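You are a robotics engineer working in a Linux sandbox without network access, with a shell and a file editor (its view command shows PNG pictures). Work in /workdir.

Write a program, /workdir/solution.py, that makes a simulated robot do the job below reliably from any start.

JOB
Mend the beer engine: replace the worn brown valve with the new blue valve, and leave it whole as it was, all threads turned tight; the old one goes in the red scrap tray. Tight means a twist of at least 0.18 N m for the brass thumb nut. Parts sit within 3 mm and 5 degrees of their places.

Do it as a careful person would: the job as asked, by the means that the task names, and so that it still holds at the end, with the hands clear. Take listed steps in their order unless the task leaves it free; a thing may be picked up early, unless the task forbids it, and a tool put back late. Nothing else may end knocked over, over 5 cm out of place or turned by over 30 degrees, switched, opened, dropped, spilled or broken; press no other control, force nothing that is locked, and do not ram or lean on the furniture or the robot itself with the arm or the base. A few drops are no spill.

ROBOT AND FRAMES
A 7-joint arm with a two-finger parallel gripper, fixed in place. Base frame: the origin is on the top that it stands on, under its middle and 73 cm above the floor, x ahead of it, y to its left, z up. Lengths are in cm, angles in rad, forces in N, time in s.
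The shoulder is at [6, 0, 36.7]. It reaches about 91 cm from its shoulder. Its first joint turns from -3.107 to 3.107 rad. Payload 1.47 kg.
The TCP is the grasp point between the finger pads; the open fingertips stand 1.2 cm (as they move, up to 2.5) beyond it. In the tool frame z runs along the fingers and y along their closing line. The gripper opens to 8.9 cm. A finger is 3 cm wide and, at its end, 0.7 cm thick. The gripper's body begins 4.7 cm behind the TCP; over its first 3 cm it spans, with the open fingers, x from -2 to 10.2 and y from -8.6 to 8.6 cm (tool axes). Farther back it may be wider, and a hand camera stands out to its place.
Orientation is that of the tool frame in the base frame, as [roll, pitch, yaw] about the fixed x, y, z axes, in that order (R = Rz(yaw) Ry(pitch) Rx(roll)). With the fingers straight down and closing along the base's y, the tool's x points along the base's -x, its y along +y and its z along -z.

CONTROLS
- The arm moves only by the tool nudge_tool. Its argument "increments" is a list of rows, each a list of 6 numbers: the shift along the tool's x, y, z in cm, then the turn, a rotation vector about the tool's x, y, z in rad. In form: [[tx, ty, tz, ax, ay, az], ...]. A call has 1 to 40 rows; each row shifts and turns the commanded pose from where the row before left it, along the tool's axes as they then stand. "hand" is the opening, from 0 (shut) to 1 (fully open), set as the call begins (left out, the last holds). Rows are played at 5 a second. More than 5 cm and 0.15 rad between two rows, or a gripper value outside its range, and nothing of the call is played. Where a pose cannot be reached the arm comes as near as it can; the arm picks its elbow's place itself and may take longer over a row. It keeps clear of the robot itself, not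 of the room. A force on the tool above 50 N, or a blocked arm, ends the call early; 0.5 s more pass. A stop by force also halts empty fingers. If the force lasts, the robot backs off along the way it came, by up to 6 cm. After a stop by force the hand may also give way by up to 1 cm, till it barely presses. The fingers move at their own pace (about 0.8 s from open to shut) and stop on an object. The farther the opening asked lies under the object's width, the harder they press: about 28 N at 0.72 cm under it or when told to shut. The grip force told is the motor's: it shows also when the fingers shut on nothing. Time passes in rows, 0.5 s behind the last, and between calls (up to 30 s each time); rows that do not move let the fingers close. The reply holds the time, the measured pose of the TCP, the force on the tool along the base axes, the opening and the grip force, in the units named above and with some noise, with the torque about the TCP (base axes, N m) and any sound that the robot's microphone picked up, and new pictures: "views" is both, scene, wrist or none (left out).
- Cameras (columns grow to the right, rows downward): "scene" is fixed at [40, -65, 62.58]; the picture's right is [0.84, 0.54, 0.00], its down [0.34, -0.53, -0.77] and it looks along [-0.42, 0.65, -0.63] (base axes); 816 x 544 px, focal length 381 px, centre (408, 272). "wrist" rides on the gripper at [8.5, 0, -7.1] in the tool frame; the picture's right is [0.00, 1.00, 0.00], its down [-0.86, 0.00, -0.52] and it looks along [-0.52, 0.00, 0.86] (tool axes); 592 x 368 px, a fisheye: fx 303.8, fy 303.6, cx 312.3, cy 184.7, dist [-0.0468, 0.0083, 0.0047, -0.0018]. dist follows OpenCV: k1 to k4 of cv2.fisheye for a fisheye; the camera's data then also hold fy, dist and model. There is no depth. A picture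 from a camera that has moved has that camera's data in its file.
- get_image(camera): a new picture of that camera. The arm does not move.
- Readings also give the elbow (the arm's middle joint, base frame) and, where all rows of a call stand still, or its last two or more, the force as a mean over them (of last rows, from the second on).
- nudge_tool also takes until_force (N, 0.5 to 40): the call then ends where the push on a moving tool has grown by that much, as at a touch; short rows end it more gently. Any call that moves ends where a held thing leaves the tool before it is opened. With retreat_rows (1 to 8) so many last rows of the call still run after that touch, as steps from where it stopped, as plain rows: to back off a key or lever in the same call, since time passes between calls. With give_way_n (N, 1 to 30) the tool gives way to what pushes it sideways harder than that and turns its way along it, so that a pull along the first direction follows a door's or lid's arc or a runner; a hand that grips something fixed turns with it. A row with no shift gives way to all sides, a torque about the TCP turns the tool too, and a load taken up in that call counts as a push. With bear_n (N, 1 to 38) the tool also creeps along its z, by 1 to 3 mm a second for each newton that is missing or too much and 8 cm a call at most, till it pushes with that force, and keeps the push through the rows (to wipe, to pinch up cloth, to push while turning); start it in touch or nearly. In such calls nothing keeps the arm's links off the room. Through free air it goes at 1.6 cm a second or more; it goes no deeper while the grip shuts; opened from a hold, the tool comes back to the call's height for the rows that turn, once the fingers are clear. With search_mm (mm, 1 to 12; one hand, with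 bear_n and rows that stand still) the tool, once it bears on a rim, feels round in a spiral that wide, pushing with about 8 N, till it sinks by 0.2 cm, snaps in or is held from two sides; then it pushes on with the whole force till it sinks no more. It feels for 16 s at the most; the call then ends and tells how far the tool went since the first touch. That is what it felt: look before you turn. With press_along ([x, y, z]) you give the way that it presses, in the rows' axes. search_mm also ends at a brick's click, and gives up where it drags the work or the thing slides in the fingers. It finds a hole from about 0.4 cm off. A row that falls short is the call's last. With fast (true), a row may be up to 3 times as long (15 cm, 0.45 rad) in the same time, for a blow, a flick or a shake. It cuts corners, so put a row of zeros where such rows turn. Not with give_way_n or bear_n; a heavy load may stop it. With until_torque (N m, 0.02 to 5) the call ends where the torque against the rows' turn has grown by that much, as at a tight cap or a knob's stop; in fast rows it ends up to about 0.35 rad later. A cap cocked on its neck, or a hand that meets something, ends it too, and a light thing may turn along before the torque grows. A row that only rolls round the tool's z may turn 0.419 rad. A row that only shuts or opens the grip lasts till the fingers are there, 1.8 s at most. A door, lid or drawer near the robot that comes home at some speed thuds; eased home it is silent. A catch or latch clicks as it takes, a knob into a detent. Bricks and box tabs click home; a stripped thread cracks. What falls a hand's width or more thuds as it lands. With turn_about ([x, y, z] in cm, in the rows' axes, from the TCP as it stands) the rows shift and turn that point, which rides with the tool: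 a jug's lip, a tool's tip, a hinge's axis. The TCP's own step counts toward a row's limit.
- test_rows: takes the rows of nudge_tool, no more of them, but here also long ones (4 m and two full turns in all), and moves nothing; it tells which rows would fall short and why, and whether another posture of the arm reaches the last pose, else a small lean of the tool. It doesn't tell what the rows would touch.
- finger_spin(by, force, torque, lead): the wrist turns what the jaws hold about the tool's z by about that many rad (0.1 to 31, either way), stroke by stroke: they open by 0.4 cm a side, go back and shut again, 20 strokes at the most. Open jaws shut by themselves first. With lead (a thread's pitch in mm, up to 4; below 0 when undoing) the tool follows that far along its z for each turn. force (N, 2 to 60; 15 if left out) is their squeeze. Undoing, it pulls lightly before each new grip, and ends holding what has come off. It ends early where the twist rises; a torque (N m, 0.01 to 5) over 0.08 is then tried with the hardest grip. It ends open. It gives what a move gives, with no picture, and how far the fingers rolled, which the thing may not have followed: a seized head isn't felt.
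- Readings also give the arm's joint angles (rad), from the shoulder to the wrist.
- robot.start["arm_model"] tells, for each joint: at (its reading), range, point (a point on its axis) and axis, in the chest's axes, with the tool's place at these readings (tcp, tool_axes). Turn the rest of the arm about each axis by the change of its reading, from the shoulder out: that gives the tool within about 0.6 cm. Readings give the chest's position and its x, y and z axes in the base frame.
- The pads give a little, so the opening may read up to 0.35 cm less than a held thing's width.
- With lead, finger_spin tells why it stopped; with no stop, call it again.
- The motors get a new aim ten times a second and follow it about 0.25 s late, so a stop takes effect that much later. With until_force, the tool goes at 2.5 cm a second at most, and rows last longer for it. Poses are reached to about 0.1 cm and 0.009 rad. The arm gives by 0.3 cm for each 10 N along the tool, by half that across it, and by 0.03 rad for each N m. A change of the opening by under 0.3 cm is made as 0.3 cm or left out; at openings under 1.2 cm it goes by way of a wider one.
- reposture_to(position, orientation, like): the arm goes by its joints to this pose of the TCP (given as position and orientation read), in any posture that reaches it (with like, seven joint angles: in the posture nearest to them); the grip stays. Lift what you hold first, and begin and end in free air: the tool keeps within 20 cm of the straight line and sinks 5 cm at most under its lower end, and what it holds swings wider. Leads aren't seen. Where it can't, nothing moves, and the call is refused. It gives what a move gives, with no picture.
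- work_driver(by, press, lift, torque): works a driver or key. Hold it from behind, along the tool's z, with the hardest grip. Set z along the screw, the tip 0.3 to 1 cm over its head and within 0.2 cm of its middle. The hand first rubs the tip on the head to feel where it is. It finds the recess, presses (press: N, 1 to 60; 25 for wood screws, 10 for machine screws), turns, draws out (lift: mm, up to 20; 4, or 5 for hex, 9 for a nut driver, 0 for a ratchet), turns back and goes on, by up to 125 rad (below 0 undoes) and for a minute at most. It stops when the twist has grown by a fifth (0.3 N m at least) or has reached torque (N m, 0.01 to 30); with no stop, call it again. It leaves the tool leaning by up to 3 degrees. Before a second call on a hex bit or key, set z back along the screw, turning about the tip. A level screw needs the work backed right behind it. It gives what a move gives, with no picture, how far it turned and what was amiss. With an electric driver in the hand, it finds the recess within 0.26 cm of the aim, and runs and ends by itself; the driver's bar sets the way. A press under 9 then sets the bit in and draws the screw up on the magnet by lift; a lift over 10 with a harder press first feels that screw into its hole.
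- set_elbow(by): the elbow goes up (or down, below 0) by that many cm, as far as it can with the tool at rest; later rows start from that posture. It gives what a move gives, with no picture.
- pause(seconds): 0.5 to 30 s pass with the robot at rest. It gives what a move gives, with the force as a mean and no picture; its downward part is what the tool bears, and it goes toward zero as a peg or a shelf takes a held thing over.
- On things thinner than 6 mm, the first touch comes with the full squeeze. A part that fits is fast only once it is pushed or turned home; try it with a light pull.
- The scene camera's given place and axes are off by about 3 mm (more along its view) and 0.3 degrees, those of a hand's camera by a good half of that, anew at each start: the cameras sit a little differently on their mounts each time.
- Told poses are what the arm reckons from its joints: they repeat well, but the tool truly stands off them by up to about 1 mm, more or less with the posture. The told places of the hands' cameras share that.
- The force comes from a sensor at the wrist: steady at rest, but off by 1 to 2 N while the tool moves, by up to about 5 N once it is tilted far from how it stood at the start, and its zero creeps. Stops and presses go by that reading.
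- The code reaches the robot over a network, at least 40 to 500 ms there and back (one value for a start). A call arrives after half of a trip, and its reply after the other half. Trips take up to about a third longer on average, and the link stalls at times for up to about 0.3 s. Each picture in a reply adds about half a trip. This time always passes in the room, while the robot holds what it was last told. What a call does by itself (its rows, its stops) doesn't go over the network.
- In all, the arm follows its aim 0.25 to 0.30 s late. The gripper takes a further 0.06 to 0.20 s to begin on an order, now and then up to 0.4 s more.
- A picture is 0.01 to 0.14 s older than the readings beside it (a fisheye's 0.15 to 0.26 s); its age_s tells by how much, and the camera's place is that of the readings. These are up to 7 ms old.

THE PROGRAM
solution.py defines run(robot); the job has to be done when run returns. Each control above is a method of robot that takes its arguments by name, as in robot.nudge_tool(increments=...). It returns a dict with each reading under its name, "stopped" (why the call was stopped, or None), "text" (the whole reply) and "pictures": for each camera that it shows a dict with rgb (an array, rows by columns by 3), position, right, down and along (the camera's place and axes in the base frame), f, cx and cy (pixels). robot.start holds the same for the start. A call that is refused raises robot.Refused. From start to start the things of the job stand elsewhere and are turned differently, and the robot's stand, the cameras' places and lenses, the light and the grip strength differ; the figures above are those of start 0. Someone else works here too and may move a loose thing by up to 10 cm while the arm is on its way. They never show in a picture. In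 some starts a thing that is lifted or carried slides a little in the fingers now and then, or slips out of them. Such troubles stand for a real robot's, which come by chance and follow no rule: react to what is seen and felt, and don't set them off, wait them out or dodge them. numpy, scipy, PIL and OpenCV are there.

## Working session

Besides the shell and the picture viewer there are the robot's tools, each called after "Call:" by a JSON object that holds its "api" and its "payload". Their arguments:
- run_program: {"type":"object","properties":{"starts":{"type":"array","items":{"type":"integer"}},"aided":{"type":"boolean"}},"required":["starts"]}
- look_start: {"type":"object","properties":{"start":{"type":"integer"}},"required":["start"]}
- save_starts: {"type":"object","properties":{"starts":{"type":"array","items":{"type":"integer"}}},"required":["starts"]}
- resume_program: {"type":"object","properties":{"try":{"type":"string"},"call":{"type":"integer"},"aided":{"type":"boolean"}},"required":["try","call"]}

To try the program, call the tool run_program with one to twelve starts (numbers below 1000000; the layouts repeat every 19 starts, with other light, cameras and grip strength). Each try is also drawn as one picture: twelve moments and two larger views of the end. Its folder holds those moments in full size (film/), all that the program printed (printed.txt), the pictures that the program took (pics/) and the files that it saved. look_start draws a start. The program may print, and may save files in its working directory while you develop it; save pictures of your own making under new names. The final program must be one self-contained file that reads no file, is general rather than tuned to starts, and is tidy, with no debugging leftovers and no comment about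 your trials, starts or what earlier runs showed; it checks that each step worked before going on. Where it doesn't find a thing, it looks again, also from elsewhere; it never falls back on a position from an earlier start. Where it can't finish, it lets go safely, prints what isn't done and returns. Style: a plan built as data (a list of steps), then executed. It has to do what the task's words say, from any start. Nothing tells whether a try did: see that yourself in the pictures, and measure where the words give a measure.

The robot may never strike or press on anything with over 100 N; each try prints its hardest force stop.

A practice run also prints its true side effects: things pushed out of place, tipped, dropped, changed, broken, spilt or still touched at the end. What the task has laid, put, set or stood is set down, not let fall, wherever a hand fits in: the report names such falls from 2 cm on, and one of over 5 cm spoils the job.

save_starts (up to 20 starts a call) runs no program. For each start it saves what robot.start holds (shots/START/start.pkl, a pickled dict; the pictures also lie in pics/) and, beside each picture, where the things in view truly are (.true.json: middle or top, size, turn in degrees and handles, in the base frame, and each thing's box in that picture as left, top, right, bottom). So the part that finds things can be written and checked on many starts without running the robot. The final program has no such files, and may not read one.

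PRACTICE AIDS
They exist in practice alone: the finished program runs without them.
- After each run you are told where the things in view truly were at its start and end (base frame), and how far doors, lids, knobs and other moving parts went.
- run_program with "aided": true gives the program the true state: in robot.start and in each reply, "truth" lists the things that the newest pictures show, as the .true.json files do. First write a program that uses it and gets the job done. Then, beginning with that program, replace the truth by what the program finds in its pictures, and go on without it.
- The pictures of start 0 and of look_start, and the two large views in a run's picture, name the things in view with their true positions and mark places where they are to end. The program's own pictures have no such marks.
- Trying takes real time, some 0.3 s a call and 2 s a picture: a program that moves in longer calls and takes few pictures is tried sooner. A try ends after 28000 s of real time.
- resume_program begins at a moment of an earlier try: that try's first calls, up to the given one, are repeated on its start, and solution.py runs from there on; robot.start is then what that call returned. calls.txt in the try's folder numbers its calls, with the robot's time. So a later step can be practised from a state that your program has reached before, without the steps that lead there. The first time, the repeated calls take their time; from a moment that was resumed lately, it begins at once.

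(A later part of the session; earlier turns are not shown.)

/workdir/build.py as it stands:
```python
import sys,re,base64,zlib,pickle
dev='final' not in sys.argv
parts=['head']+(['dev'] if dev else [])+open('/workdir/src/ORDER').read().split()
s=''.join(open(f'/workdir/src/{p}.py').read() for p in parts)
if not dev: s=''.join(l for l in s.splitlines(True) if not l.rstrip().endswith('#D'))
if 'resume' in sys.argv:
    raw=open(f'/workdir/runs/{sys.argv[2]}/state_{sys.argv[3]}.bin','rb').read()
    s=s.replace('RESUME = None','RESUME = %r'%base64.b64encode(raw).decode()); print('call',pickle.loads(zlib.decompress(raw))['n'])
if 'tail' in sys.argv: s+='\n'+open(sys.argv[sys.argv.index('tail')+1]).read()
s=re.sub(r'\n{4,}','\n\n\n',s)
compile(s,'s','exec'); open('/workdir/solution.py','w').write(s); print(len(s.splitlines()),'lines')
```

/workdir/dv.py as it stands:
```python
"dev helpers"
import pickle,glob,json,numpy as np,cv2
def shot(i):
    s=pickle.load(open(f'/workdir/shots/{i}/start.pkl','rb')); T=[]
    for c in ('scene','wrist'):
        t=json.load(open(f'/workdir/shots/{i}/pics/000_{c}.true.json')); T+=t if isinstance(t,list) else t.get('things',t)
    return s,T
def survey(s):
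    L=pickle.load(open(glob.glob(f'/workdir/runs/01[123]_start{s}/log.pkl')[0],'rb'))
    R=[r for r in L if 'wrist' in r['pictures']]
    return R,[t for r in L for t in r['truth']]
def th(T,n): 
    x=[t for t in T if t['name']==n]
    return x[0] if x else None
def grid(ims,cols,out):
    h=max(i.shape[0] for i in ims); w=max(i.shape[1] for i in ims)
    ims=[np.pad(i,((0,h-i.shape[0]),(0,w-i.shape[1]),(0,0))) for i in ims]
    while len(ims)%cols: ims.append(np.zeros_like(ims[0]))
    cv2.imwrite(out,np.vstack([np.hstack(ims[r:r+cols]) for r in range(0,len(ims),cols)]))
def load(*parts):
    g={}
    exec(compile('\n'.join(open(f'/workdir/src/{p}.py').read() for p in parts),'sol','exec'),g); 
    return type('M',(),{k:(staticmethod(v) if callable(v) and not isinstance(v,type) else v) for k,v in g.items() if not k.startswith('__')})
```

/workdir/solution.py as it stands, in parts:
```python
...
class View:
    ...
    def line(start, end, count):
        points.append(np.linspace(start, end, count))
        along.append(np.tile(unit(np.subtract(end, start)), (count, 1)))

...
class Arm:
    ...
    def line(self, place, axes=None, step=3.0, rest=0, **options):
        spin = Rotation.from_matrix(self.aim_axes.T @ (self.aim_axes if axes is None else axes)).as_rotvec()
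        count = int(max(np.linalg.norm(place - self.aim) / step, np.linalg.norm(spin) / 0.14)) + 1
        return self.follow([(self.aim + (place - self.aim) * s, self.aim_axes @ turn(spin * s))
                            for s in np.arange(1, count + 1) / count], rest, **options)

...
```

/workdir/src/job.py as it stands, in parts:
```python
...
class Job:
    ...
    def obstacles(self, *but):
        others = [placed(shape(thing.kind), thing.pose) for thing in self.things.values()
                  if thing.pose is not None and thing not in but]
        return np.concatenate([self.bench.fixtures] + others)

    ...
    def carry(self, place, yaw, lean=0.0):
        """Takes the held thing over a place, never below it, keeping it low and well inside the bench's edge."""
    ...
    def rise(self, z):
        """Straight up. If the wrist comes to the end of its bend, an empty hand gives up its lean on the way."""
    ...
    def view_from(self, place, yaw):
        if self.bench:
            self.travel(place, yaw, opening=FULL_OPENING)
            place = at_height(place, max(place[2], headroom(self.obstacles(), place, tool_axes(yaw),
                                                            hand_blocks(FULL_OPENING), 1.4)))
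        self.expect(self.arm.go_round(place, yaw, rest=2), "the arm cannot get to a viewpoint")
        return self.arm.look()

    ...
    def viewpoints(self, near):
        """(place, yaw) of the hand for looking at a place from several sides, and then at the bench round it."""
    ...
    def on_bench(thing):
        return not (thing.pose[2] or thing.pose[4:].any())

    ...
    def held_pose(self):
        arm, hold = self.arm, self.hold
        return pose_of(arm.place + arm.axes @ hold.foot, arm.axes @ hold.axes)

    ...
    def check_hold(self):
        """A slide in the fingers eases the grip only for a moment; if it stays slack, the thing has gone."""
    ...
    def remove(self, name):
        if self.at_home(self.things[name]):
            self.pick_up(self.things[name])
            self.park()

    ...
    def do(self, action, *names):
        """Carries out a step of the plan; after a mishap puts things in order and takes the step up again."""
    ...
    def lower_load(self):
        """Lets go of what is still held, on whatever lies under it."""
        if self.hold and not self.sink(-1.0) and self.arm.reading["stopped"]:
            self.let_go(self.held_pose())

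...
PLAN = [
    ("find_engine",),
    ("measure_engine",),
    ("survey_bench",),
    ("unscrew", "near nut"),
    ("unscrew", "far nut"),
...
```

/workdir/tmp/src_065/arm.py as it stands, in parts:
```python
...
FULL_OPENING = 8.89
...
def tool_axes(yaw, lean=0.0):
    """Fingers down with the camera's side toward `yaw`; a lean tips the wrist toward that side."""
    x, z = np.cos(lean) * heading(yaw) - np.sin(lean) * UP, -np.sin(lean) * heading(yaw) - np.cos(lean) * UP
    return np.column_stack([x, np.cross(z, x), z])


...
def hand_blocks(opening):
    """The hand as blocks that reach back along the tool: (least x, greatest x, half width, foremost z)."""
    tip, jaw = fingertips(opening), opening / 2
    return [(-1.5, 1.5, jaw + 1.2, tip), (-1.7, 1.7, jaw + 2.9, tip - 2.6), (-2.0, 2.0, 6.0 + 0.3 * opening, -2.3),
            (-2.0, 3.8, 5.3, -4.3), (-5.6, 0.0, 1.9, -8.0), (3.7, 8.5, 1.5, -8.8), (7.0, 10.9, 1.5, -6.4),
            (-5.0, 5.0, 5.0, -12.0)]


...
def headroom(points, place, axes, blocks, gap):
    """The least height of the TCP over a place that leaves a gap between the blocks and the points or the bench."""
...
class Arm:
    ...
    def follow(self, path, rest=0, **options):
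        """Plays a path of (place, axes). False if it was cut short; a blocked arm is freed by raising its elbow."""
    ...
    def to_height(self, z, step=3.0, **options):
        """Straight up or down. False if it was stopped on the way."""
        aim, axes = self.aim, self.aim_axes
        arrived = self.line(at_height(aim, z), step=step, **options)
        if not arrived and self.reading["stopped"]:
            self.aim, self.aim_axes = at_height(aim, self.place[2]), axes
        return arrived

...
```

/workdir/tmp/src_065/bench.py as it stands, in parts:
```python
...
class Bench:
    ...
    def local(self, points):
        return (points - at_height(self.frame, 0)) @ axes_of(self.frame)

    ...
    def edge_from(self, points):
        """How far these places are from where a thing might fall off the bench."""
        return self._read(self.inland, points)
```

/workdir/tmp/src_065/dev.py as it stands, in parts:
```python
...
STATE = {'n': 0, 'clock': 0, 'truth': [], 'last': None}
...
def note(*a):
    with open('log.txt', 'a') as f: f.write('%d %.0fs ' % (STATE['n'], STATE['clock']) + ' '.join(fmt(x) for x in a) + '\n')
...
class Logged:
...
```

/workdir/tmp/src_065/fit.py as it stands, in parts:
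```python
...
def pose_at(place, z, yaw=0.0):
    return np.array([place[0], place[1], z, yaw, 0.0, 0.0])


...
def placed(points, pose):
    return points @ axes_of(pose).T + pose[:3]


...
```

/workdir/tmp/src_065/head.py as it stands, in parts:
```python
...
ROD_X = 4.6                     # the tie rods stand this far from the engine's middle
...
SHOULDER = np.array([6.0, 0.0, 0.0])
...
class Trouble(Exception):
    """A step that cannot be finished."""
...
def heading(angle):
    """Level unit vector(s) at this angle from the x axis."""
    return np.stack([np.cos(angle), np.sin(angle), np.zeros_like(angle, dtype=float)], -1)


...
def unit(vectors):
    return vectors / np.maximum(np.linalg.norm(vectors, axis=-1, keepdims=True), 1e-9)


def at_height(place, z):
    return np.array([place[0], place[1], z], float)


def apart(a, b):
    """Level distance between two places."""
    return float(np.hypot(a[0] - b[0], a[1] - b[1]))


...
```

```bash
cd /workdir && cat exp/drop.py; cat dd.py; grep -h "DROP" runs/029*/log.txt | grep nut | cut -c1-170 | head -40; grep -E "park .* nut|carry" runs/066_start511/log.txt | cut -c1-200; sed -n 543,550p keep/065_start511/calls.txt; sed -n 726,734p keep/065_start509/calls.txt
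```

```text
def run(robot):
    try: run2(robot)
    except Exception:
        import traceback; note('CRASH', traceback.format_exc())
def run2(robot):
    raw = robot; robot = Logged(robot); job = Job(robot); arm = job.arm
    rng = np.random.default_rng(int(abs(raw.start['position'][0]) * 1000) + 1)
    data = []
    for step in PLAN[:3]: job.do(*step)
    save_state(job, 3)
    class Dropped(Exception): pass
    follow = arm.follow; armed = [False]
    carry = job.carry
    def my_follow(path, rest=0, **k):
        if armed[0] and len(path) > 4 and not k:
            armed[0] = False
            n = int(rng.integers(2, len(path) - 1))
            follow(path[:n]); job.check_hold(); th = job.hold.thing
            th.last = job.held_pose(); job.hold = None
            follow(path[n:n + 3], hand=min((arm.width + 0.8) / FULL_OPENING, 1)); follow([], 5)
            note('DROP', th.name, n, len(path), th.last, job.bench.local(th.last[:3]))
            raise Dropped(th)
        return follow(path, rest, **k)
    def my_carry(*a, **k):
        armed[0] = True
        try: return carry(*a, **k)
        finally: armed[0] = False
    arm.follow = my_follow; job.carry = my_carry
    def record(th):
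        views = [job.view_from(*v) for v in list(job.viewpoints(th.last))[:3]]
        ts = [t for t in STATE['truth'] if t['name'] == NAMES.get(th.name, th.name)]
        others = [o for o in job.things.values() if o is not th and o.kind is th.kind and o.pose is not None]
        if others and len(ts) > 1: ts = [max(ts, key=lambda t: apart(t['centre'], others[0].pose))]
        t = ts[0] if ts else None
        note('LANDED', th.name, t and (job.bench.local(np.array(t['centre'])), t.get('tilt'), 'from last %.1f' % apart(t['centre'], th.last)))
        near = []
        if t and t['centre'][2] > 0:
            c = np.array(t['centre'])
            th.pose = pose_at(c, max(c[2] - th.kind.height / 2, 0))
            if 22 < apart(c, SHOULDER) < 66:
                for sw in (1.57, 0.0, -1.57):
                    yaw = outward(c) + sw
                    z = max(c[2] + 8, headroom(job.obstacles(), c, tool_axes(yaw), hand_blocks(arm.width), 2.0))
                    job.travel(at_height(c, z), yaw)
                    arm.to_height(z, rest=2); near.append(arm.look())
        else:
            th.pose = pose_at([-60, -60], 0)
        data.append(dict(name=th.name, last=th.last, truth=t, views=[v.picture for v in views], near=[v.picture for v in near],
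                         things={n: x.pose for n, x in job.things.items()}, all=STATE['truth']))
        for d in data[-1]['views'] + data[-1]['near']:
            if not isinstance(d['rgb'], bytes): d['rgb'] = cv2.imencode('.png', d['rgb'])[1].tobytes()
        pickle.dump(dict(data=data, mount=arm.mount), open('drops.pkl', 'wb'))
    job.rebuilding = False
    def valve(name):
        job.pick_up(job.things[name]); job.carry(job.tool_for(job.things['tray'].pose if name == 'old valve' else job.frame, 4.4, tool_axes(job.frame[3])), job.frame[3])
    for f, name in [(job.unscrew, 'near nut'), (job.unscrew, 'far nut'), (job.remove, 'top plate'), (job.remove, 'piston'), (job.remove, 'barrel'), (valve, 'old valve'), (valve, 'new valve')]:
        try:
            try: f(name)
            except Dropped as d: record(d.args[0])
            except Trouble as t:
                note('TROUBLE', name, t)
                if 'slipped' in str(t): note('REAL'); record(job.things[name])
                elif job.hold: job.lower_load()
                else: job.rise(20)
        except Exception as t:
            import traceback; note('TROUBLE2', traceback.format_exc())
    arm.follow = follow
    job.rise(25)
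    az = outward(job.frame); k = 0
    job.travel(SHOULDER + 40 * heading(az) + 25 * UP, az)
    for reach in (28, 36, 44, 52, 60):
        for swing in (0, 0.8, 1.57, 2.3, -1.57):
            out = []
            for a, b in ((0.65, -1.1), (-1.1, 0.65)):
                rows, place, axes = [], arm.aim, arm.aim_axes
                for z, lean, sw in ((19, 0, swing / 2), (19, 0, swing), (19, a, swing), (2, a, swing), (10, a, swing), (10, b, swing), (3, b, swing)):
                    p, ax = SHOULDER + reach * heading(az) + z * UP, tool_axes(az + sw, lean)
                    rows.append([*(axes.T @ (p - place)), *Rotation.from_matrix(axes.T @ ax).as_rotvec()]); place, axes = p, ax
                r = raw.test_rows(increments=np.round(rows, 3).tolist())
                out.append(r['text'].replace('\n', ' | ')[:260])
                if not k: note('KEYS', list(r)); k = 1
            note('TEST', reach, swing, *out)
"drop dataset"
from dv import *
import zlib,os
os.chdir('/workdir/tmp')
M=load('head','dev','parts','view','fit','bench','arm','job')
np.set_printoptions(precision=2,suppress=True,linewidth=200)
def pic(p):
    p=dict(p); p['rgb']=cv2.imdecode(np.frombuffer(p['rgb'],np.uint8),1); return p
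def cases(run='029'):
    for d in sorted(glob.glob(f'/workdir/runs/{run}_start*')):
        if not os.path.exists(d+'/drops.pkl'): continue
        D=pickle.load(open(d+'/drops.pkl','rb')); S=pickle.loads(zlib.decompress(open(d+'/state_3.bin','rb').read()))
        for c in D['data']:
            c['start']=int(d.split('start')[-1]); c['mount']=D['mount']; c['state']=S; yield c
def views(c,k): return [M.View(pic(p),c['mount']) for p in c[k]]
def crop(v,p,half,size=150):
    u,w=v.project(np.array(p,float)); s=size/(2*half*v.scale(np.array(p,float)))
    A=np.array([[s,0,size/2-s*u],[0,s,size/2-s*w]])
    return cv2.warpAffine(v.picture['rgb'][...,::-1],A,(size,size),flags=cv2.INTER_CUBIC),A
81 149s DROP near nut 6 38 [16.39 30.98 14.56 -2.83 0.001 0.002] [-1.46 4.59 14.56]
153 280s DROP far nut 9 33 [31.77 33.56 7.41 -2.92 -0.006 0.001] [11.23 -4.46 7.41]
80 165s DROP near nut 8 36 [32.94 -16.05 13.40 1.57 -0.000 -0.002] [-0.36 6.23 13.40]
170 342s DROP far nut 20 33 [27.89 -32.85 3.33 0.74 0.004 0.004] [7.93 -9.22 3.33]
92 168s DROP near nut 21 35 [32.62 -20.17 1.93 0.24 -0.000 0.003] [-14.89 8.33 1.93]
182 335s DROP far nut 30 34 [33.53 -48.64 2.03 -1.07 -0.005 0.005] [13.59 9.24 2.03]
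81 154s DROP near nut 7 20 [32.01 1.48 15.15 1.64 -0.002 -0.001] [-3.00 -4.20 15.15]
171 317s DROP far nut 20 32 [48.07 -2.91 1.98 1.56 0.002 -0.002] [13.07 -8.58 1.98]
92 183s DROP near nut 22 39 [44.58 10.79 2.09 0.002 0.002 -0.005] [14.54 5.14 2.09]
179 354s DROP far nut 20 33 [44.36 -0.62 2.05 1.63 -0.004 -0.001] [14.34 -6.28 2.05]
94 190s DROP near nut 24 43 [29.13 -32.30 9.76 -0.23 -0.002 -0.002] [8.48 -7.94 9.76]
166 334s DROP far nut 23 25 [37.49 -44.49 1.97 -0.12 0.003 -0.005] [23.00 -10.66 1.97]
91 167s DROP near nut 21 54 [48.18 -0.87 4.75 2.53 0.001 0.004] [13.14 -6.57 4.75]
181 332s DROP far nut 36 45 [50.49 6.68 4.82 -0.43 -0.002 0.003] [15.45 0.99 4.82]
83 153s DROP near nut 26 28 [37.92 24.00 7.54 1.04 0.001 0.001] [8.76 -10.62 7.54]
170 306s DROP far nut 14 32 [38.67 29.41 4.81 3.10 0.006 0.004] [13.13 -7.33 4.81]
88 160s DROP near nut 31 36 [42.71 35.89 2.08 1.71 0.002 0.001] [20.59 -10.48 2.08]
180 320s DROP far nut 27 33 [29.30 22.69 7.48 1.56 -0.000 -0.002] [1.78 -10.35 7.48]
89 172s DROP near nut 16 29 [39.54 6.35 2.62 1.81 0.003 0.000] [-11.57 8.14 2.62]
182 340s DROP far nut 5 14 [47.30 -7.08 13.42 1.40 -0.004 -0.001] [3.40 4.06 13.42]
89 190s DROP near nut 14 20 [24.99 13.67 7.77 1.54 -0.005 -0.008] [-2.68 -8.70 7.77]
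172 365s DROP far nut 20 27 [34.76 20.97 2.02 1.69 -0.003 -0.004] [9.40 -10.42 2.02]
91 178s DROP near nut 36 39 [36.13 -41.27 2.05 -1.25 -0.004 0.000] [6.21 11.86 2.05]
179 345s DROP far nut 20 34 [33.73 -42.63 3.51 0.17 0.004 -0.002] [7.59 9.47 3.51]
87 163s park near nut [11.20 -12.60 0.00] 0.00 4 0.80
87 163s carry 49 [14.80 16.40 16.40 14.60 13.40 7.40 6.10 7.73 6.10 2.00 2.00 2.00 2.00 2.00 2.00 2.00 2.00]
158 304s park far nut [-2.80 -11.90 0.00] 0.52 3 0.80
158 304s carry 17 [14.80 14.80 13.40 9.40 5.45 3.45]
192 354s carry 37 [16.40 16.40 16.40 12.40 9.06 9.55 6.31 4.20 4.20 2.80 4.80 4.80 2.80]
226 406s carry 17 [13.20 13.20 13.20 9.20 4.90 2.00]
263 454s carry 31 [7.40 7.40 7.40 5.40 5.71 5.71 5.71 3.60 3.60 2.00 2.00]
299 506s carry 46 [5.97 5.97 5.97 4.40 6.84 6.84 6.84 6.84 5.22 5.40 6.00 8.00 8.00 4.80 2.80 2.40]
338 570s carry 23 [2.04 4.01 4.01 4.01 4.11 6.11 8.11 6.11]
382 641s carry 31 [2.00 2.00 3.60 3.60 5.61 5.61 5.61 4.90 7.40 7.40 7.40]
428 702s carry 17 [2.00 4.90 7.20 13.20 13.20 13.20]
515 816s carry 37 [2.80 4.80 4.80 2.80 4.20 4.20 6.37 9.61 9.12 12.40 16.40 16.40 16.40]
566 891s carry 17 [2.00 7.34 10.34 13.40 13.57 14.80]
672 1066s carry 49 [2.00 2.00 2.00 2.00 2.00 2.00 2.00 2.00 2.80 6.90 8.90 8.90 10.40 12.23 15.23 15.23 14.80]
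543 859.9 s get_image
544 866.9 s nudge_tool
545 870.8 s nudge_tool
546 872.0 s nudge_tool
547 873.6 s nudge_tool
548 875.2 s nudge_tool
549 876.5 s nudge_tool
550 876.6 s get_image
726 1142.9 s get_image
727 1150.7 s nudge_tool
728 1152.7 s nudge_tool
729 1153.9 s nudge_tool
730 1155.3 s nudge_tool
731 1156.7 s reposture_to
732 1158.0 s nudge_tool
733 1159.2 s nudge_tool
734 1159.2 s get_image
```

```bash
cd /workdir && cat > exp/drop3.py <<'EOF'
def run(robot):
    try: run2(robot)
    except Exception:
        import traceback; note('CRASH', traceback.format_exc())
def run2(robot):
    raw = robot; robot = Logged(robot); job = Job(robot); arm = job.arm
    rng = np.random.default_rng(int(abs(raw.start['position'][0]) * 1000) + int(raw.start['pictures']['wrist']['rgb'].sum()) % 1000)
    for step in PLAN[:5]: job.do(*step)
    side = job.bench.leaflet[0]; flip = np.array([1, side, 1])
    note('SIDE', job.bench.leaflet, 'r', apart(job.frame, SHOULDER), 'edge', float(job.bench.edge_from(at_height(job.frame, 0)[None])[0]))
    alive = ['near nut', 'far nut']; t0 = time.time()
    for k in range(22):
        if not alive or time.time() - t0 > 3600: break
        nut = job.things[alive[k % len(alive)]]; other = job.things['far nut' if nut.name == 'near nut' else 'near nut']
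        try:
            job.do('fetch', nut)
            while True:
                p = np.array([rng.uniform(-8, 12), rng.uniform(-7.5, 7.5), 0]); rod = np.array([np.sign(p[0]) * ROD_X, 0, 0])
                if rng.random() < 0.3: p = rod + rng.uniform(0.2, 3.5) * heading(rng.uniform(0, 6.28))
                d = unit(p - rod); a = p + 3 * d
                if min(np.hypot(*p[:2]), np.hypot(*a[:2])) > 3.6 and apart(placed(a, job.frame), SHOULDER) > 22: break
            yaw = job.frame[3]; axes = tool_axes(yaw); blocks = hand_blocks(arm.width) + [job.hold.block]
            pts = [placed(p + s * d, job.frame) for s in (3, 2, 1, 0, -1)]
            z = max(max(headroom(job.obstacles(), q, axes, blocks, 1.0) for q in pts), 16.1 - 2 * max(np.linalg.norm(p - rod) - 5, 0))
            job.carry(at_height(pts[0], z), yaw); arm.to_height(z); job.check_hold()
            arm.follow([(at_height(q, z), axes) for q in pts[1:4]], 1, hand=(arm.width + 0.8) / FULL_OPENING) if False else None
            arm.follow([(at_height(q, z), axes) for q in pts[1:4]], 1); job.check_hold()
            at = job.held_pose(); nut.last = at; job.hold = None
            arm.follow([], 4, hand=(arm.width + 0.5) / FULL_OPENING); job.rise(30); arm.follow([], 15)
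            found = None
            for vp in [None] + list(job.viewpoints(job.frame))[1:3]:
                if vp: job.view_from(*vp)
                else: arm.follow([], 1, views='both')
                ts = [t for t in STATE['truth'] if t['name'] == 'brass thumb nut' and (other.pose is None or apart(t['centre'], other.pose) > 1.0) and (other.name in alive or t['centre'][2] > -5)]
                if ts: found = ts[0]; break
            note('RESULT', job.bench.local(at[:3]) * flip, found and job.bench.local(np.array(found['centre'])) * flip, found and found.get('tilt'))
            if not found or found['centre'][2] < -5: raise Trouble('lost')
            job.do('withdraw')
        except (Trouble, robot.Refused) as t:
            note('DEAD', nut.name, t); alive.remove(nut.name)
            if job.hold: job.lower_load()
            if nut.pose is None or not job.on_bench(nut): nut.pose = pose_at(nut.pose if nut.pose is not None else [-60, -60], 0)
    job.rise(28)
EOF
python3 build.py tail exp/drop3.py
```

```text
2144 lines
```

Call:
{"api": "run_program", "payload": {"starts": [0,2,6,7,8,9,10,12,13,15,16,17], "aided": true}}

```text
start 0: the program ran to its end; ended at 1460 s after 753 calls; force stops 0; side effects: engine nut on the floor; picture: runs/067_start0/film.png
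truly, at the start (base frame, cm): blue valve middle [4.4, -20.5, 1.2], turned -26.0 degrees; clear barrel middle [5.7, -35.0, 6.2], turned -90.0 degrees; piston middle [5.7, -35.0, 8.7], turned -90.0 degrees; top plate middle [5.7, -35.0, 11.4], turned -90.0 degrees; brass thumb nut middle [5.7, -30.4, 12.1], turned -90.0 degrees; brass thumb nut middle [5.7, -39.6, 12.1], turned -90.0 degrees; scrap tray top [4.9, -52.2, 0.4], turned -2.0 degrees; red scrap tray middle [4.9, -52.2, 1.4], turned -2.0 degrees
truly, at the end (base frame, cm): blue valve middle [4.4, -20.5, 1.2], turned -26.0 degrees; clear barrel middle [5.7, -35.0, 6.2], turned -90.0 degrees; piston middle [5.7, -35.0, 8.7], turned -90.0 degrees; top plate middle [5.7, -35.0, 11.4], turned -90.0 degrees; brass thumb nut middle [4.7, -47.2, 1.4], turned -169.0 degrees; scrap tray top [4.8, -53.3, 0.4], turned -2.0 degrees; red scrap tray middle [4.8, -53.3, 1.4], turned -2.0 degrees; leaflet middle [29.7, -42.3, 13.3], turned -88.0 degrees
Trying again: there is no room to grip the far nut.
Trying again: there is no room to grip the far nut.
Trying again: there is no room to grip the far nut.
Trying again: there is no room to grip the far nut.

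start 2: the program ran to its end; ended at 2250 s after 1229 calls; force stops 0; side effects: engine nut on the floor; engine nut on the floor; engine nut was dropped, not set down; engine nut was dropped, not set down; picture: runs/067_start2/film.png
truly, at the start (base frame, cm): blue valve middle [38.4, -16.0, 1.2], turned -164.0 degrees; clear barrel middle [28.8, -20.7, 6.2], turned -45.0 degrees; piston middle [28.8, -20.7, 8.7], turned -45.0 degrees; top plate middle [28.8, -20.7, 11.4], turned -45.0 degrees; brass thumb nut middle [25.5, -17.5, 12.1], turned -45.0 degrees; brass thumb nut middle [32.0, -24.0, 12.1], turned -45.0 degrees; scrap tray top [51.1, -38.0, 0.4], turned -45.0 degrees; leaflet middle [41.4, 0.0, 13.3], turned -45.0 degrees; red scrap tray middle [51.1, -38.0, 1.4], turned -45.0 degrees
truly, at the end (base frame, cm): blue valve middle [38.4, -16.0, 1.2], turned -164.0 degrees; clear barrel middle [28.8, -20.7, 6.2], turned -45.0 degrees; piston middle [28.8, -20.7, 8.7], turned -45.0 degrees; top plate middle [28.8, -20.7, 11.4], turned -45.0 degrees; scrap tray top [51.1, -38.0, 0.4], turned -45.0 degrees; leaflet middle [41.6, 0.2, 13.3], turned -45.0 degrees; red scrap tray middle [51.1, -38.0, 1.4], turned -45.0 degrees
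Trying again: the far nut is not to be found.
Trying again: the far nut is not to be found.
Trying again: the far nut is not to be found.
Trying again: the far nut is not to be found.

start 6: the program ran to its end; ended at 950 s after 537 calls; force stops 0; side effects: none; picture: runs/067_start6/film.png
truly, at the start (base frame, cm): blue valve middle [42.4, -30.8, 1.2], turned 2.0 degrees; clear barrel middle [28.8, -20.7, 6.2], turned -45.0 degrees; piston middle [28.8, -20.7, 8.7], turned -45.0 degrees; top plate middle [28.8, -20.7, 11.4], turned -45.0 degrees; brass thumb nut middle [25.5, -17.5, 12.1], turned -45.0 degrees; brass thumb nut middle [32.0, -24.0, 12.1], turned -45.0 degrees; scrap tray top [51.1, -38.0, 0.4], turned -45.0 degrees; leaflet middle [39.4, -1.6, 13.3], turned -54.0 degrees; red scrap tray middle [51.1, -38.0, 1.4], turned -45.0 degrees
truly, at the end (base frame, cm): blue valve middle [42.4, -30.8, 1.2], turned 2.0 degrees; clear barrel middle [28.8, -20.7, 6.2], turned -45.0 degrees; piston middle [28.8, -20.7, 8.7], turned -45.0 degrees; top plate middle [28.8, -20.7, 11.4], turned -44.0 degrees; brass thumb nut middle [20.1, -13.9, 1.1], turned 63.0 degrees; brass thumb nut middle [37.1, -17.0, 0.8], turned -107.0 degrees; scrap tray top [53.2, -39.2, 0.4], turned -34.0 degrees; leaflet middle [39.5, -1.5, 13.3], turned -54.0 degrees
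Trying again: there is no room to grip the near nut.
Trying again: there is no room to grip the near nut.
Trying again: there is no room to grip the near nut.
Trying again: there is no room to grip the near nut.
Trying again: there is no room to grip the far nut.
Trying again: there is no room to grip the far nut.
Trying again: there is no room to grip the far nut.
Trying again: there is no room to grip the far nut.

start 7: the program ran to its end; ended at 515 s after 257 calls; force stops 0; side effects: engine nut on the floor; engine nut on the floor; picture: runs/067_start7/film.png
truly, at the start (base frame, cm): blue valve middle [48.0, -1.6, 1.2], turned 95.0 degrees; clear barrel middle [35.0, 5.7, 6.2], turned 0.0 degrees; piston middle [35.0, 5.7, 8.7], turned 0.0 degrees; top plate middle [35.0, 5.7, 11.4], turned 0.0 degrees; brass thumb nut middle [30.4, 5.7, 12.1], turned 0.0 degrees; brass thumb nut middle [39.6, 5.7, 12.1], turned 0.0 degrees; scrap tray top [57.2, 0.4, 0.4], turned 96.0 degrees; leaflet middle [43.1, 23.7, 13.3], turned -2.0 degrees
truly, at the end (base frame, cm):

start 8: the program ran to its end; ended at 1658 s after 947 calls; force stops 0; side effects: engine nut on the floor; engine nut was dropped, not set down; engine nut was dropped, not set down; picture: runs/067_start8/film.png
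truly, at the start (base frame, cm): blue valve middle [36.2, 34.6, 1.2], turned -67.0 degrees; clear barrel middle [24.2, 25.2, 6.2], turned 45.0 degrees; piston middle [24.2, 25.2, 8.7], turned 45.0 degrees; top plate middle [24.2, 25.2, 11.4], turned 45.0 degrees; brass thumb nut middle [21.0, 22.0, 12.1], turned 45.0 degrees; brass thumb nut middle [27.5, 28.5, 12.1], turned 45.0 degrees; scrap tray top [41.6, 47.5, 0.4], turned 45.0 degrees; leaflet middle [8.6, 41.6, 13.3], turned 45.0 degrees
truly, at the end (base frame, cm): blue valve middle [36.2, 34.6, 1.2], turned -67.0 degrees; clear barrel middle [24.3, 25.2, 6.2], turned 45.0 degrees; piston middle [24.3, 25.2, 8.7], turned 45.0 degrees; top plate middle [24.3, 25.2, 11.4], turned 45.0 degrees; brass thumb nut middle [15.5, 18.2, 1.1], turned 148.0 degrees; scrap tray top [41.6, 47.5, 0.4], turned 45.0 degrees; leaflet middle [8.3, 42.0, 13.3], turned 45.0 degrees; red scrap tray middle [41.6, 47.5, 1.4], turned 45.0 degrees
Trying again: there is no room to grip the near nut.
Trying again: there is no room to grip the near nut.
Trying again: there is no room to grip the near nut.
Trying again: there is no room to grip the near nut.

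start 9: the program ran to its end; ended at 1914 s after 911 calls; force stops 0; side effects: engine nut on the floor; engine nut was dropped, not set down; engine nut was dropped, not set down; picture: runs/067_start9/film.png
truly, at the start (base frame, cm): blue valve middle [27.0, 42.4, 1.2], turned -175.0 degrees; clear barrel middle [20.7, 28.8, 6.2], turned 45.0 degrees; piston middle [20.7, 28.8, 8.7], turned 45.0 degrees; top plate middle [20.7, 28.8, 11.4], turned 45.0 degrees; brass thumb nut middle [17.5, 25.5, 12.1], turned 45.0 degrees; brass thumb nut middle [24.0, 32.0, 12.1], turned 45.0 degrees; scrap tray top [36.1, 49.2, 0.4], turned -156.0 degrees
truly, at the end (base frame, cm): blue valve middle [27.0, 42.4, 1.2], turned -175.0 degrees; clear barrel middle [20.7, 28.8, 6.2], turned 45.0 degrees; piston middle [20.7, 28.8, 8.7], turned 45.0 degrees; top plate middle [20.7, 28.8, 11.4], turned 45.0 degrees; brass thumb nut middle [46.4, -4.4, -71.6], turned 12.0 degrees; scrap tray top [36.5, 49.7, 0.4], turned -157.0 degrees; leaflet middle [8.3, 50.7, 13.3], turned 42.0 degrees; red scrap tray middle [36.5, 49.7, 1.4], turned -157.0 degrees

start 10: the program ran to its end; ended at 1644 s after 1010 calls; force stops 0; side effects: engine nut on the floor; engine nut on the floor; engine nut was dropped, not set down; engine nut was dropped, not set down; picture: runs/067_start10/film.png
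truly, at the start (base frame, cm): blue valve middle [30.8, -9.6, 1.2], turned 142.0 degrees; clear barrel middle [41.9, -7.5, 6.2], turned 135.0 degrees; piston middle [41.9, -7.5, 8.7], turned 135.0 degrees; top plate middle [41.9, -7.5, 11.4], turned 135.0 degrees; brass thumb nut middle [45.2, -10.8, 12.1], turned 135.0 degrees; brass thumb nut middle [38.7, -4.3, 12.1], turned 135.0 degrees; scrap tray top [26.6, 5.8, 0.4], turned -28.0 degrees; leaflet middle [28.7, -26.9, 13.3], turned 134.0 degrees; red scrap tray middle [26.6, 5.8, 1.4], turned -28.0 degrees
truly, at the end (base frame, cm): blue valve middle [30.8, -9.6, 1.2], turned 142.0 degrees; clear barrel middle [42.0, -7.5, 6.2], turned 135.0 degrees; piston middle [41.9, -7.5, 8.7], turned 135.0 degrees; top plate middle [42.0, -7.6, 11.4], turned 135.0 degrees; scrap tray top [21.2, 9.0, 0.4], turned -8.0 degrees; leaflet middle [28.6, -26.9, 13.3], turned 134.0 degrees; red scrap tray middle [21.2, 9.0, 1.4], turned -8.0 degrees
truly, parts that move: orange gas valve turns from 0 (shut) to 90 (open) degrees: 0 at the start, 0 to 0 on the way, 0 at the end

start 12: the program ran to its end; ended at 713 s after 372 calls; force stops 0; side effects: engine nut on the floor; engine nut on the floor; engine nut was dropped, not set down; engine nut was dropped, not set down; picture: runs/067_start12/film.png
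truly, at the start (base frame, cm): blue valve middle [23.7, -21.0, 1.2], turned -73.0 degrees; clear barrel middle [24.3, -35.0, 6.2], turned 90.0 degrees; piston middle [24.3, -35.0, 8.7], turned 90.0 degrees; top plate middle [24.3, -35.0, 11.4], turned 90.0 degrees; brass thumb nut middle [24.3, -39.6, 12.1], turned 90.0 degrees; brass thumb nut middle [24.3, -30.4, 12.1], turned 90.0 degrees; scrap tray top [25.6, -9.2, 0.4], turned 106.0 degrees; red scrap tray middle [25.6, -9.2, 1.4], turned 106.0 degrees
truly, at the end (base frame, cm): blue valve middle [23.7, -21.0, 1.2], turned -73.0 degrees; clear barrel middle [24.3, -35.0, 6.2], turned 90.0 degrees; piston middle [24.3, -35.0, 8.7], turned 90.0 degrees; top plate middle [24.3, -35.0, 11.4], turned 90.0 degrees; scrap tray top [25.6, -9.2, 0.4], turned 106.0 degrees; leaflet middle [2.6, -35.6, 13.3], turned 87.0 degrees; red scrap tray middle [25.6, -9.2, 1.4], turned 106.0 degrees
truly, parts that move: orange gas valve turns from 0 (shut) to 90 (open) degrees: 0 at the start, 0 to 0 on the way, 0 at the end

start 13: the program ran to its end; ended at 3298 s after 1945 calls; force stops 0; side effects: engine nut on the floor; engine nut was dropped, not set down; engine nut was dropped, not set down; picture: runs/067_start13/film.png
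truly, at the start (base frame, cm): blue valve middle [15.3, 36.4, 1.2], turned 161.0 degrees; clear barrel middle [20.7, 28.8, 6.2], turned 45.0 degrees; piston middle [20.7, 28.8, 8.7], turned 45.0 degrees; top plate middle [20.7, 28.8, 11.4], turned 45.0 degrees; brass thumb nut middle [17.5, 25.5, 12.1], turned 45.0 degrees; brass thumb nut middle [24.0, 32.0, 12.1], turned 45.0 degrees; scrap tray top [38.0, 51.1, 0.4], turned 45.0 degrees; red scrap tray middle [38.0, 51.1, 1.4], turned 45.0 degrees
truly, at the end (base frame, cm): blue valve middle [15.3, 36.4, 1.2], turned 161.0 degrees; clear barrel middle [20.7, 28.8, 6.2], turned 45.0 degrees; piston middle [20.7, 28.8, 8.7], turned 45.0 degrees; top plate middle [20.7, 28.8, 11.4], turned 45.0 degrees; scrap tray top [38.2, 51.4, 0.4], turned 46.0 degrees; leaflet middle [3.1, 43.2, 13.3], turned 46.0 degrees; red scrap tray middle [38.2, 51.4, 1.4], turned 46.0 degrees

start 15: the program ran to its end; ended at 2845 s after 1628 calls; force stops 0; side effects: engine nut on the floor; engine nut was dropped, not set down; engine nut was dropped, not set down; picture: runs/067_start15/film.png
truly, at the start (base frame, cm): blue valve middle [14.5, -43.0, 1.2], turned 42.0 degrees; clear barrel middle [5.7, -35.0, 6.2], turned -90.0 degrees; piston middle [5.7, -35.0, 8.7], turned -90.0 degrees; top plate middle [5.7, -35.0, 11.4], turned -90.0 degrees; brass thumb nut middle [5.7, -30.4, 12.1], turned -90.0 degrees; brass thumb nut middle [5.7, -39.6, 12.1], turned -90.0 degrees; scrap tray top [10.2, -55.2, 0.4], turned 22.0 degrees; leaflet middle [30.0, -34.5, 13.3], turned -89.0 degrees; red scrap tray middle [10.2, -55.2, 1.4], turned 22.0 degrees
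truly, at the end (base frame, cm): 
truly, parts that move: orange gas valve turns from 0 (shut) to 90 (open) degrees: 0 at the start, 0 to 0 on the way, 0 at the end
Trying again: the near nut slipped out of the fingers.

start 16: the program ran to its end; ended at 2078 s after 1131 calls; force stops 0; side effects: engine nut on the floor; engine nut on the floor; engine nut was dropped, not set down; engine nut was dropped, not set down; picture: runs/067_start16/film.png
truly, at the start (base frame, cm): blue valve middle [33.6, 35.1, 1.2], turned 108.0 degrees; clear barrel middle [20.7, 28.8, 6.2], turned 45.0 degrees; piston middle [20.7, 28.8, 8.7], turned 45.0 degrees; top plate middle [20.7, 28.8, 11.4], turned 45.0 degrees; brass thumb nut middle [17.5, 25.5, 12.1], turned 45.0 degrees; brass thumb nut middle [24.0, 32.0, 12.1], turned 45.0 degrees; scrap tray top [38.7, 46.5, 0.4], turned -106.0 degrees; leaflet middle [5.2, 43.8, 13.3], turned 49.0 degrees
truly, at the end (base frame, cm): blue valve middle [33.6, 35.1, 1.2], turned 108.0 degrees; clear barrel middle [20.7, 28.8, 6.2], turned 45.0 degrees; piston middle [20.7, 28.8, 8.7], turned 45.0 degrees; top plate middle [20.7, 28.8, 11.4], turned 45.0 degrees; brass thumb nut middle [54.0, 1.3, -72.2], turned -89.0 degrees; scrap tray top [38.8, 46.8, 0.4], turned -105.0 degrees; leaflet middle [4.8, 44.0, 13.3], turned 50.0 degrees; red scrap tray middle [38.8, 46.8, 1.4], turned -105.0 degrees

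start 17: the program ran to its end; ended at 1660 s after 958 calls; force stops 0; side effects: engine nut on the floor; engine nut on the floor; engine nut was dropped, not set down; picture: runs/067_start17/film.png
truly, at the start (base frame, cm): blue valve middle [14.3, 34.4, 1.2], turned 29.0 degrees; clear barrel middle [20.7, 28.8, 6.2], turned 45.0 degrees; piston middle [20.7, 28.8, 8.7], turned 45.0 degrees; top plate middle [20.7, 28.8, 11.4], turned 45.0 degrees; brass thumb nut middle [17.5, 25.5, 12.1], turned 45.0 degrees; brass thumb nut middle [24.0, 32.0, 12.1], turned 45.0 degrees; scrap tray top [38.0, 51.1, 0.4], turned 45.0 degrees
truly, at the end (base frame, cm): blue valve middle [14.3, 34.4, 1.2], turned 29.0 degrees; clear barrel middle [20.7, 28.8, 6.2], turned 45.0 degrees; piston middle [20.7, 28.8, 8.7], turned 45.0 degrees; top plate middle [20.8, 28.8, 11.4], turned 45.0 degrees; brass thumb nut middle [31.5, 21.7, -72.2], turned -97.0 degrees; brass thumb nut middle [124.5, 70.3, -71.6], turned 79.0 degrees; scrap tray top [38.0, 51.1, 0.4], turned 45.0 degrees; leaflet middle [4.3, 43.9, 13.3], turned 46.0 degrees; red scrap tray middle [38.0, 51.1, 1.4], turned 45.0 degrees
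```

```bash
cd /workdir; grep -h SIDE runs/067*/log.txt | cut -c1-120; cat > t37.py <<'EOF'
import glob,re,numpy as np,cv2,sys
S=14; W,H=1260,700
im=np.full((2*H,W,3),255,np.uint8)
def px(p,k=0): return (int(W/2-100+p[0]*S),int(H/2-p[1]*S)) if k==0 else (int(W/2-80+p[0]*40),int(H*1.5-p[1]*40))
for k in (0,1):
    cv2.rectangle(im,px((-10,6),k),px((10,-6),k),(150,150,150),1); cv2.rectangle(im,px((-6,2.8),k),px((6,-2.8),k),(100,100,100),1)
    for x in (-4.6,4.6): cv2.circle(im,px((x,0),k),4+8*k,(0,0,0),1)
n=lost=0
for f in sorted(glob.glob('runs/%s*/log.txt'%sys.argv[1])):
    L=[l for l in open(f) if 'RESULT' in l or 'DEAD' in l]
    for i,l in enumerate(L):
        if 'RESULT' not in l: continue
        v=[np.array(m.split(),float) for m in re.findall(r'\[(.*?)\]',l)]
        dead=i+1<len(L) and 'DEAD' in L[i+1] and L[i+1].split('nut',1)[1].strip()
        a=v[0]; b=v[1] if len(v)>1 else None; n+=1; lost+=bool(dead)
        col=(0,0,255) if dead and 'room' not in dead else (255,0,255) if dead else (0,150,0) if np.hypot(*(a-b)[:2])<2 else (255,120,0)
        if dead: print(f[5:17],np.round(a,1),b if b is None else np.round(b,1),dead)
        for k in (0,1):
            cv2.circle(im,px(a,k),3+4*k,col,-1)
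            if b is not None:
                d=(b-a)[:2]; e=a[:2]+d*(min(1,(1.2 if k else 30)/max(np.linalg.norm(d),1e-3)))
                cv2.line(im,px(a,k),px(e,k),col,1,cv2.LINE_AA)
print(n,lost); cv2.imwrite('tmp/m.png',im)
EOF
python3 t37.py 067
```

```text
161 349s SIDE (1 7.26 13.60 0.04) r 35.00 edge 15.54
164 300s SIDE (-1 4.29 -13.27 -0.02) r 36.69 edge 15.18
166 335s SIDE (-1 0.99 -12.61 -0.04) r 39.55 edge 15.18
163 308s SIDE (1 -1.65 13.27 0.00) r 32.35 edge 12.54
165 329s SIDE (1 -1.65 14.92 -0.02) r 34.97 edge 15.84
168 329s SIDE (1 0.33 12.28 0.04) r 32.31 edge 12.54
170 330s SIDE (1 -0.99 12.94 0.00) r 32.34 edge 12.54
166 323s SIDE (1 -7.59 13.93 -0.02) r 30.76 edge 14.10
164 308s SIDE (1 -8.58 10.30 -0.16) r 30.73 edge 14.10
159 326s SIDE (1 7.26 8.98 -0.04) r 29.56 edge 15.18
172 318s SIDE (1 1.65 13.60 -0.02) r 31.15 edge 12.54
169 366s SIDE (1 5.61 14.92 -0.08) r 32.30 edge 12.54
067_start0/l [-2.9 -4.2 13.6] [-13.8 -78.7 -71.6] lost
067_start0/l [11.2  0.6 10.2] [12.2 -1.   1.4] there is no room to grip the far nut
067_start10/ [ 4.9 -0.9 14.8] [ 22.4 -41.2 -72.2] lost
067_start10/ [-5.8 -2.2 14.8] None lost
067_start12/ [ 3.  -4.1 13.6] None lost
067_start12/ [ 4.3 -6.4 12.2] None lost
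067_start13/ [ 7.1 -4.6 13.7] None lost
067_start13/ [-7.3  3.9 13.6] None lost
067_start15/ [ 3.1 -3.4 14.8] [ -20.1 -163.   -72.2] lost
067_start15/ [ 5.1  0.5 14.9] [ 5.   0.5 15.6] the far nut slipped out of the fingers
067_start16/ [-4.3 -3.  14.7] [  4.1 -43.  -72.2] lost
067_start16/ [ 5.  -0.8 14.8] None lost
067_start17/ [-4.5 -2.7 14.8] [102.9 -43.6 -71.6] lost
067_start17/ [ 4.6 -3.7 13.6] None lost
067_start2/l [ 7.6 -5.8 13.4] [  2.5 -14.7   0.8] the far nut is not to be found
067_start2/l [ 4.  -0.6 16.4] None lost
067_start6/l [-4.8  4.2 13.6] [-10.9  -1.3   1.1] there is no room to grip the near nut
067_start7/l [10.2  6.8 14.1] None lost
067_start7/l [ 4.7 -0.4 14.8] None lost
067_start8/l [ 5.1 -0.1 14.7] None lost
067_start8/l [-3.6  5.  13.4] [-11.2   1.2   1.1] there is no room to grip the near nut
067_start9/l [-2.3 -5.6 13.6] [ -5.3 -41.6 -71.6] lost
067_start9/l [-1.2  7.  12.3] None lost
75 23
```

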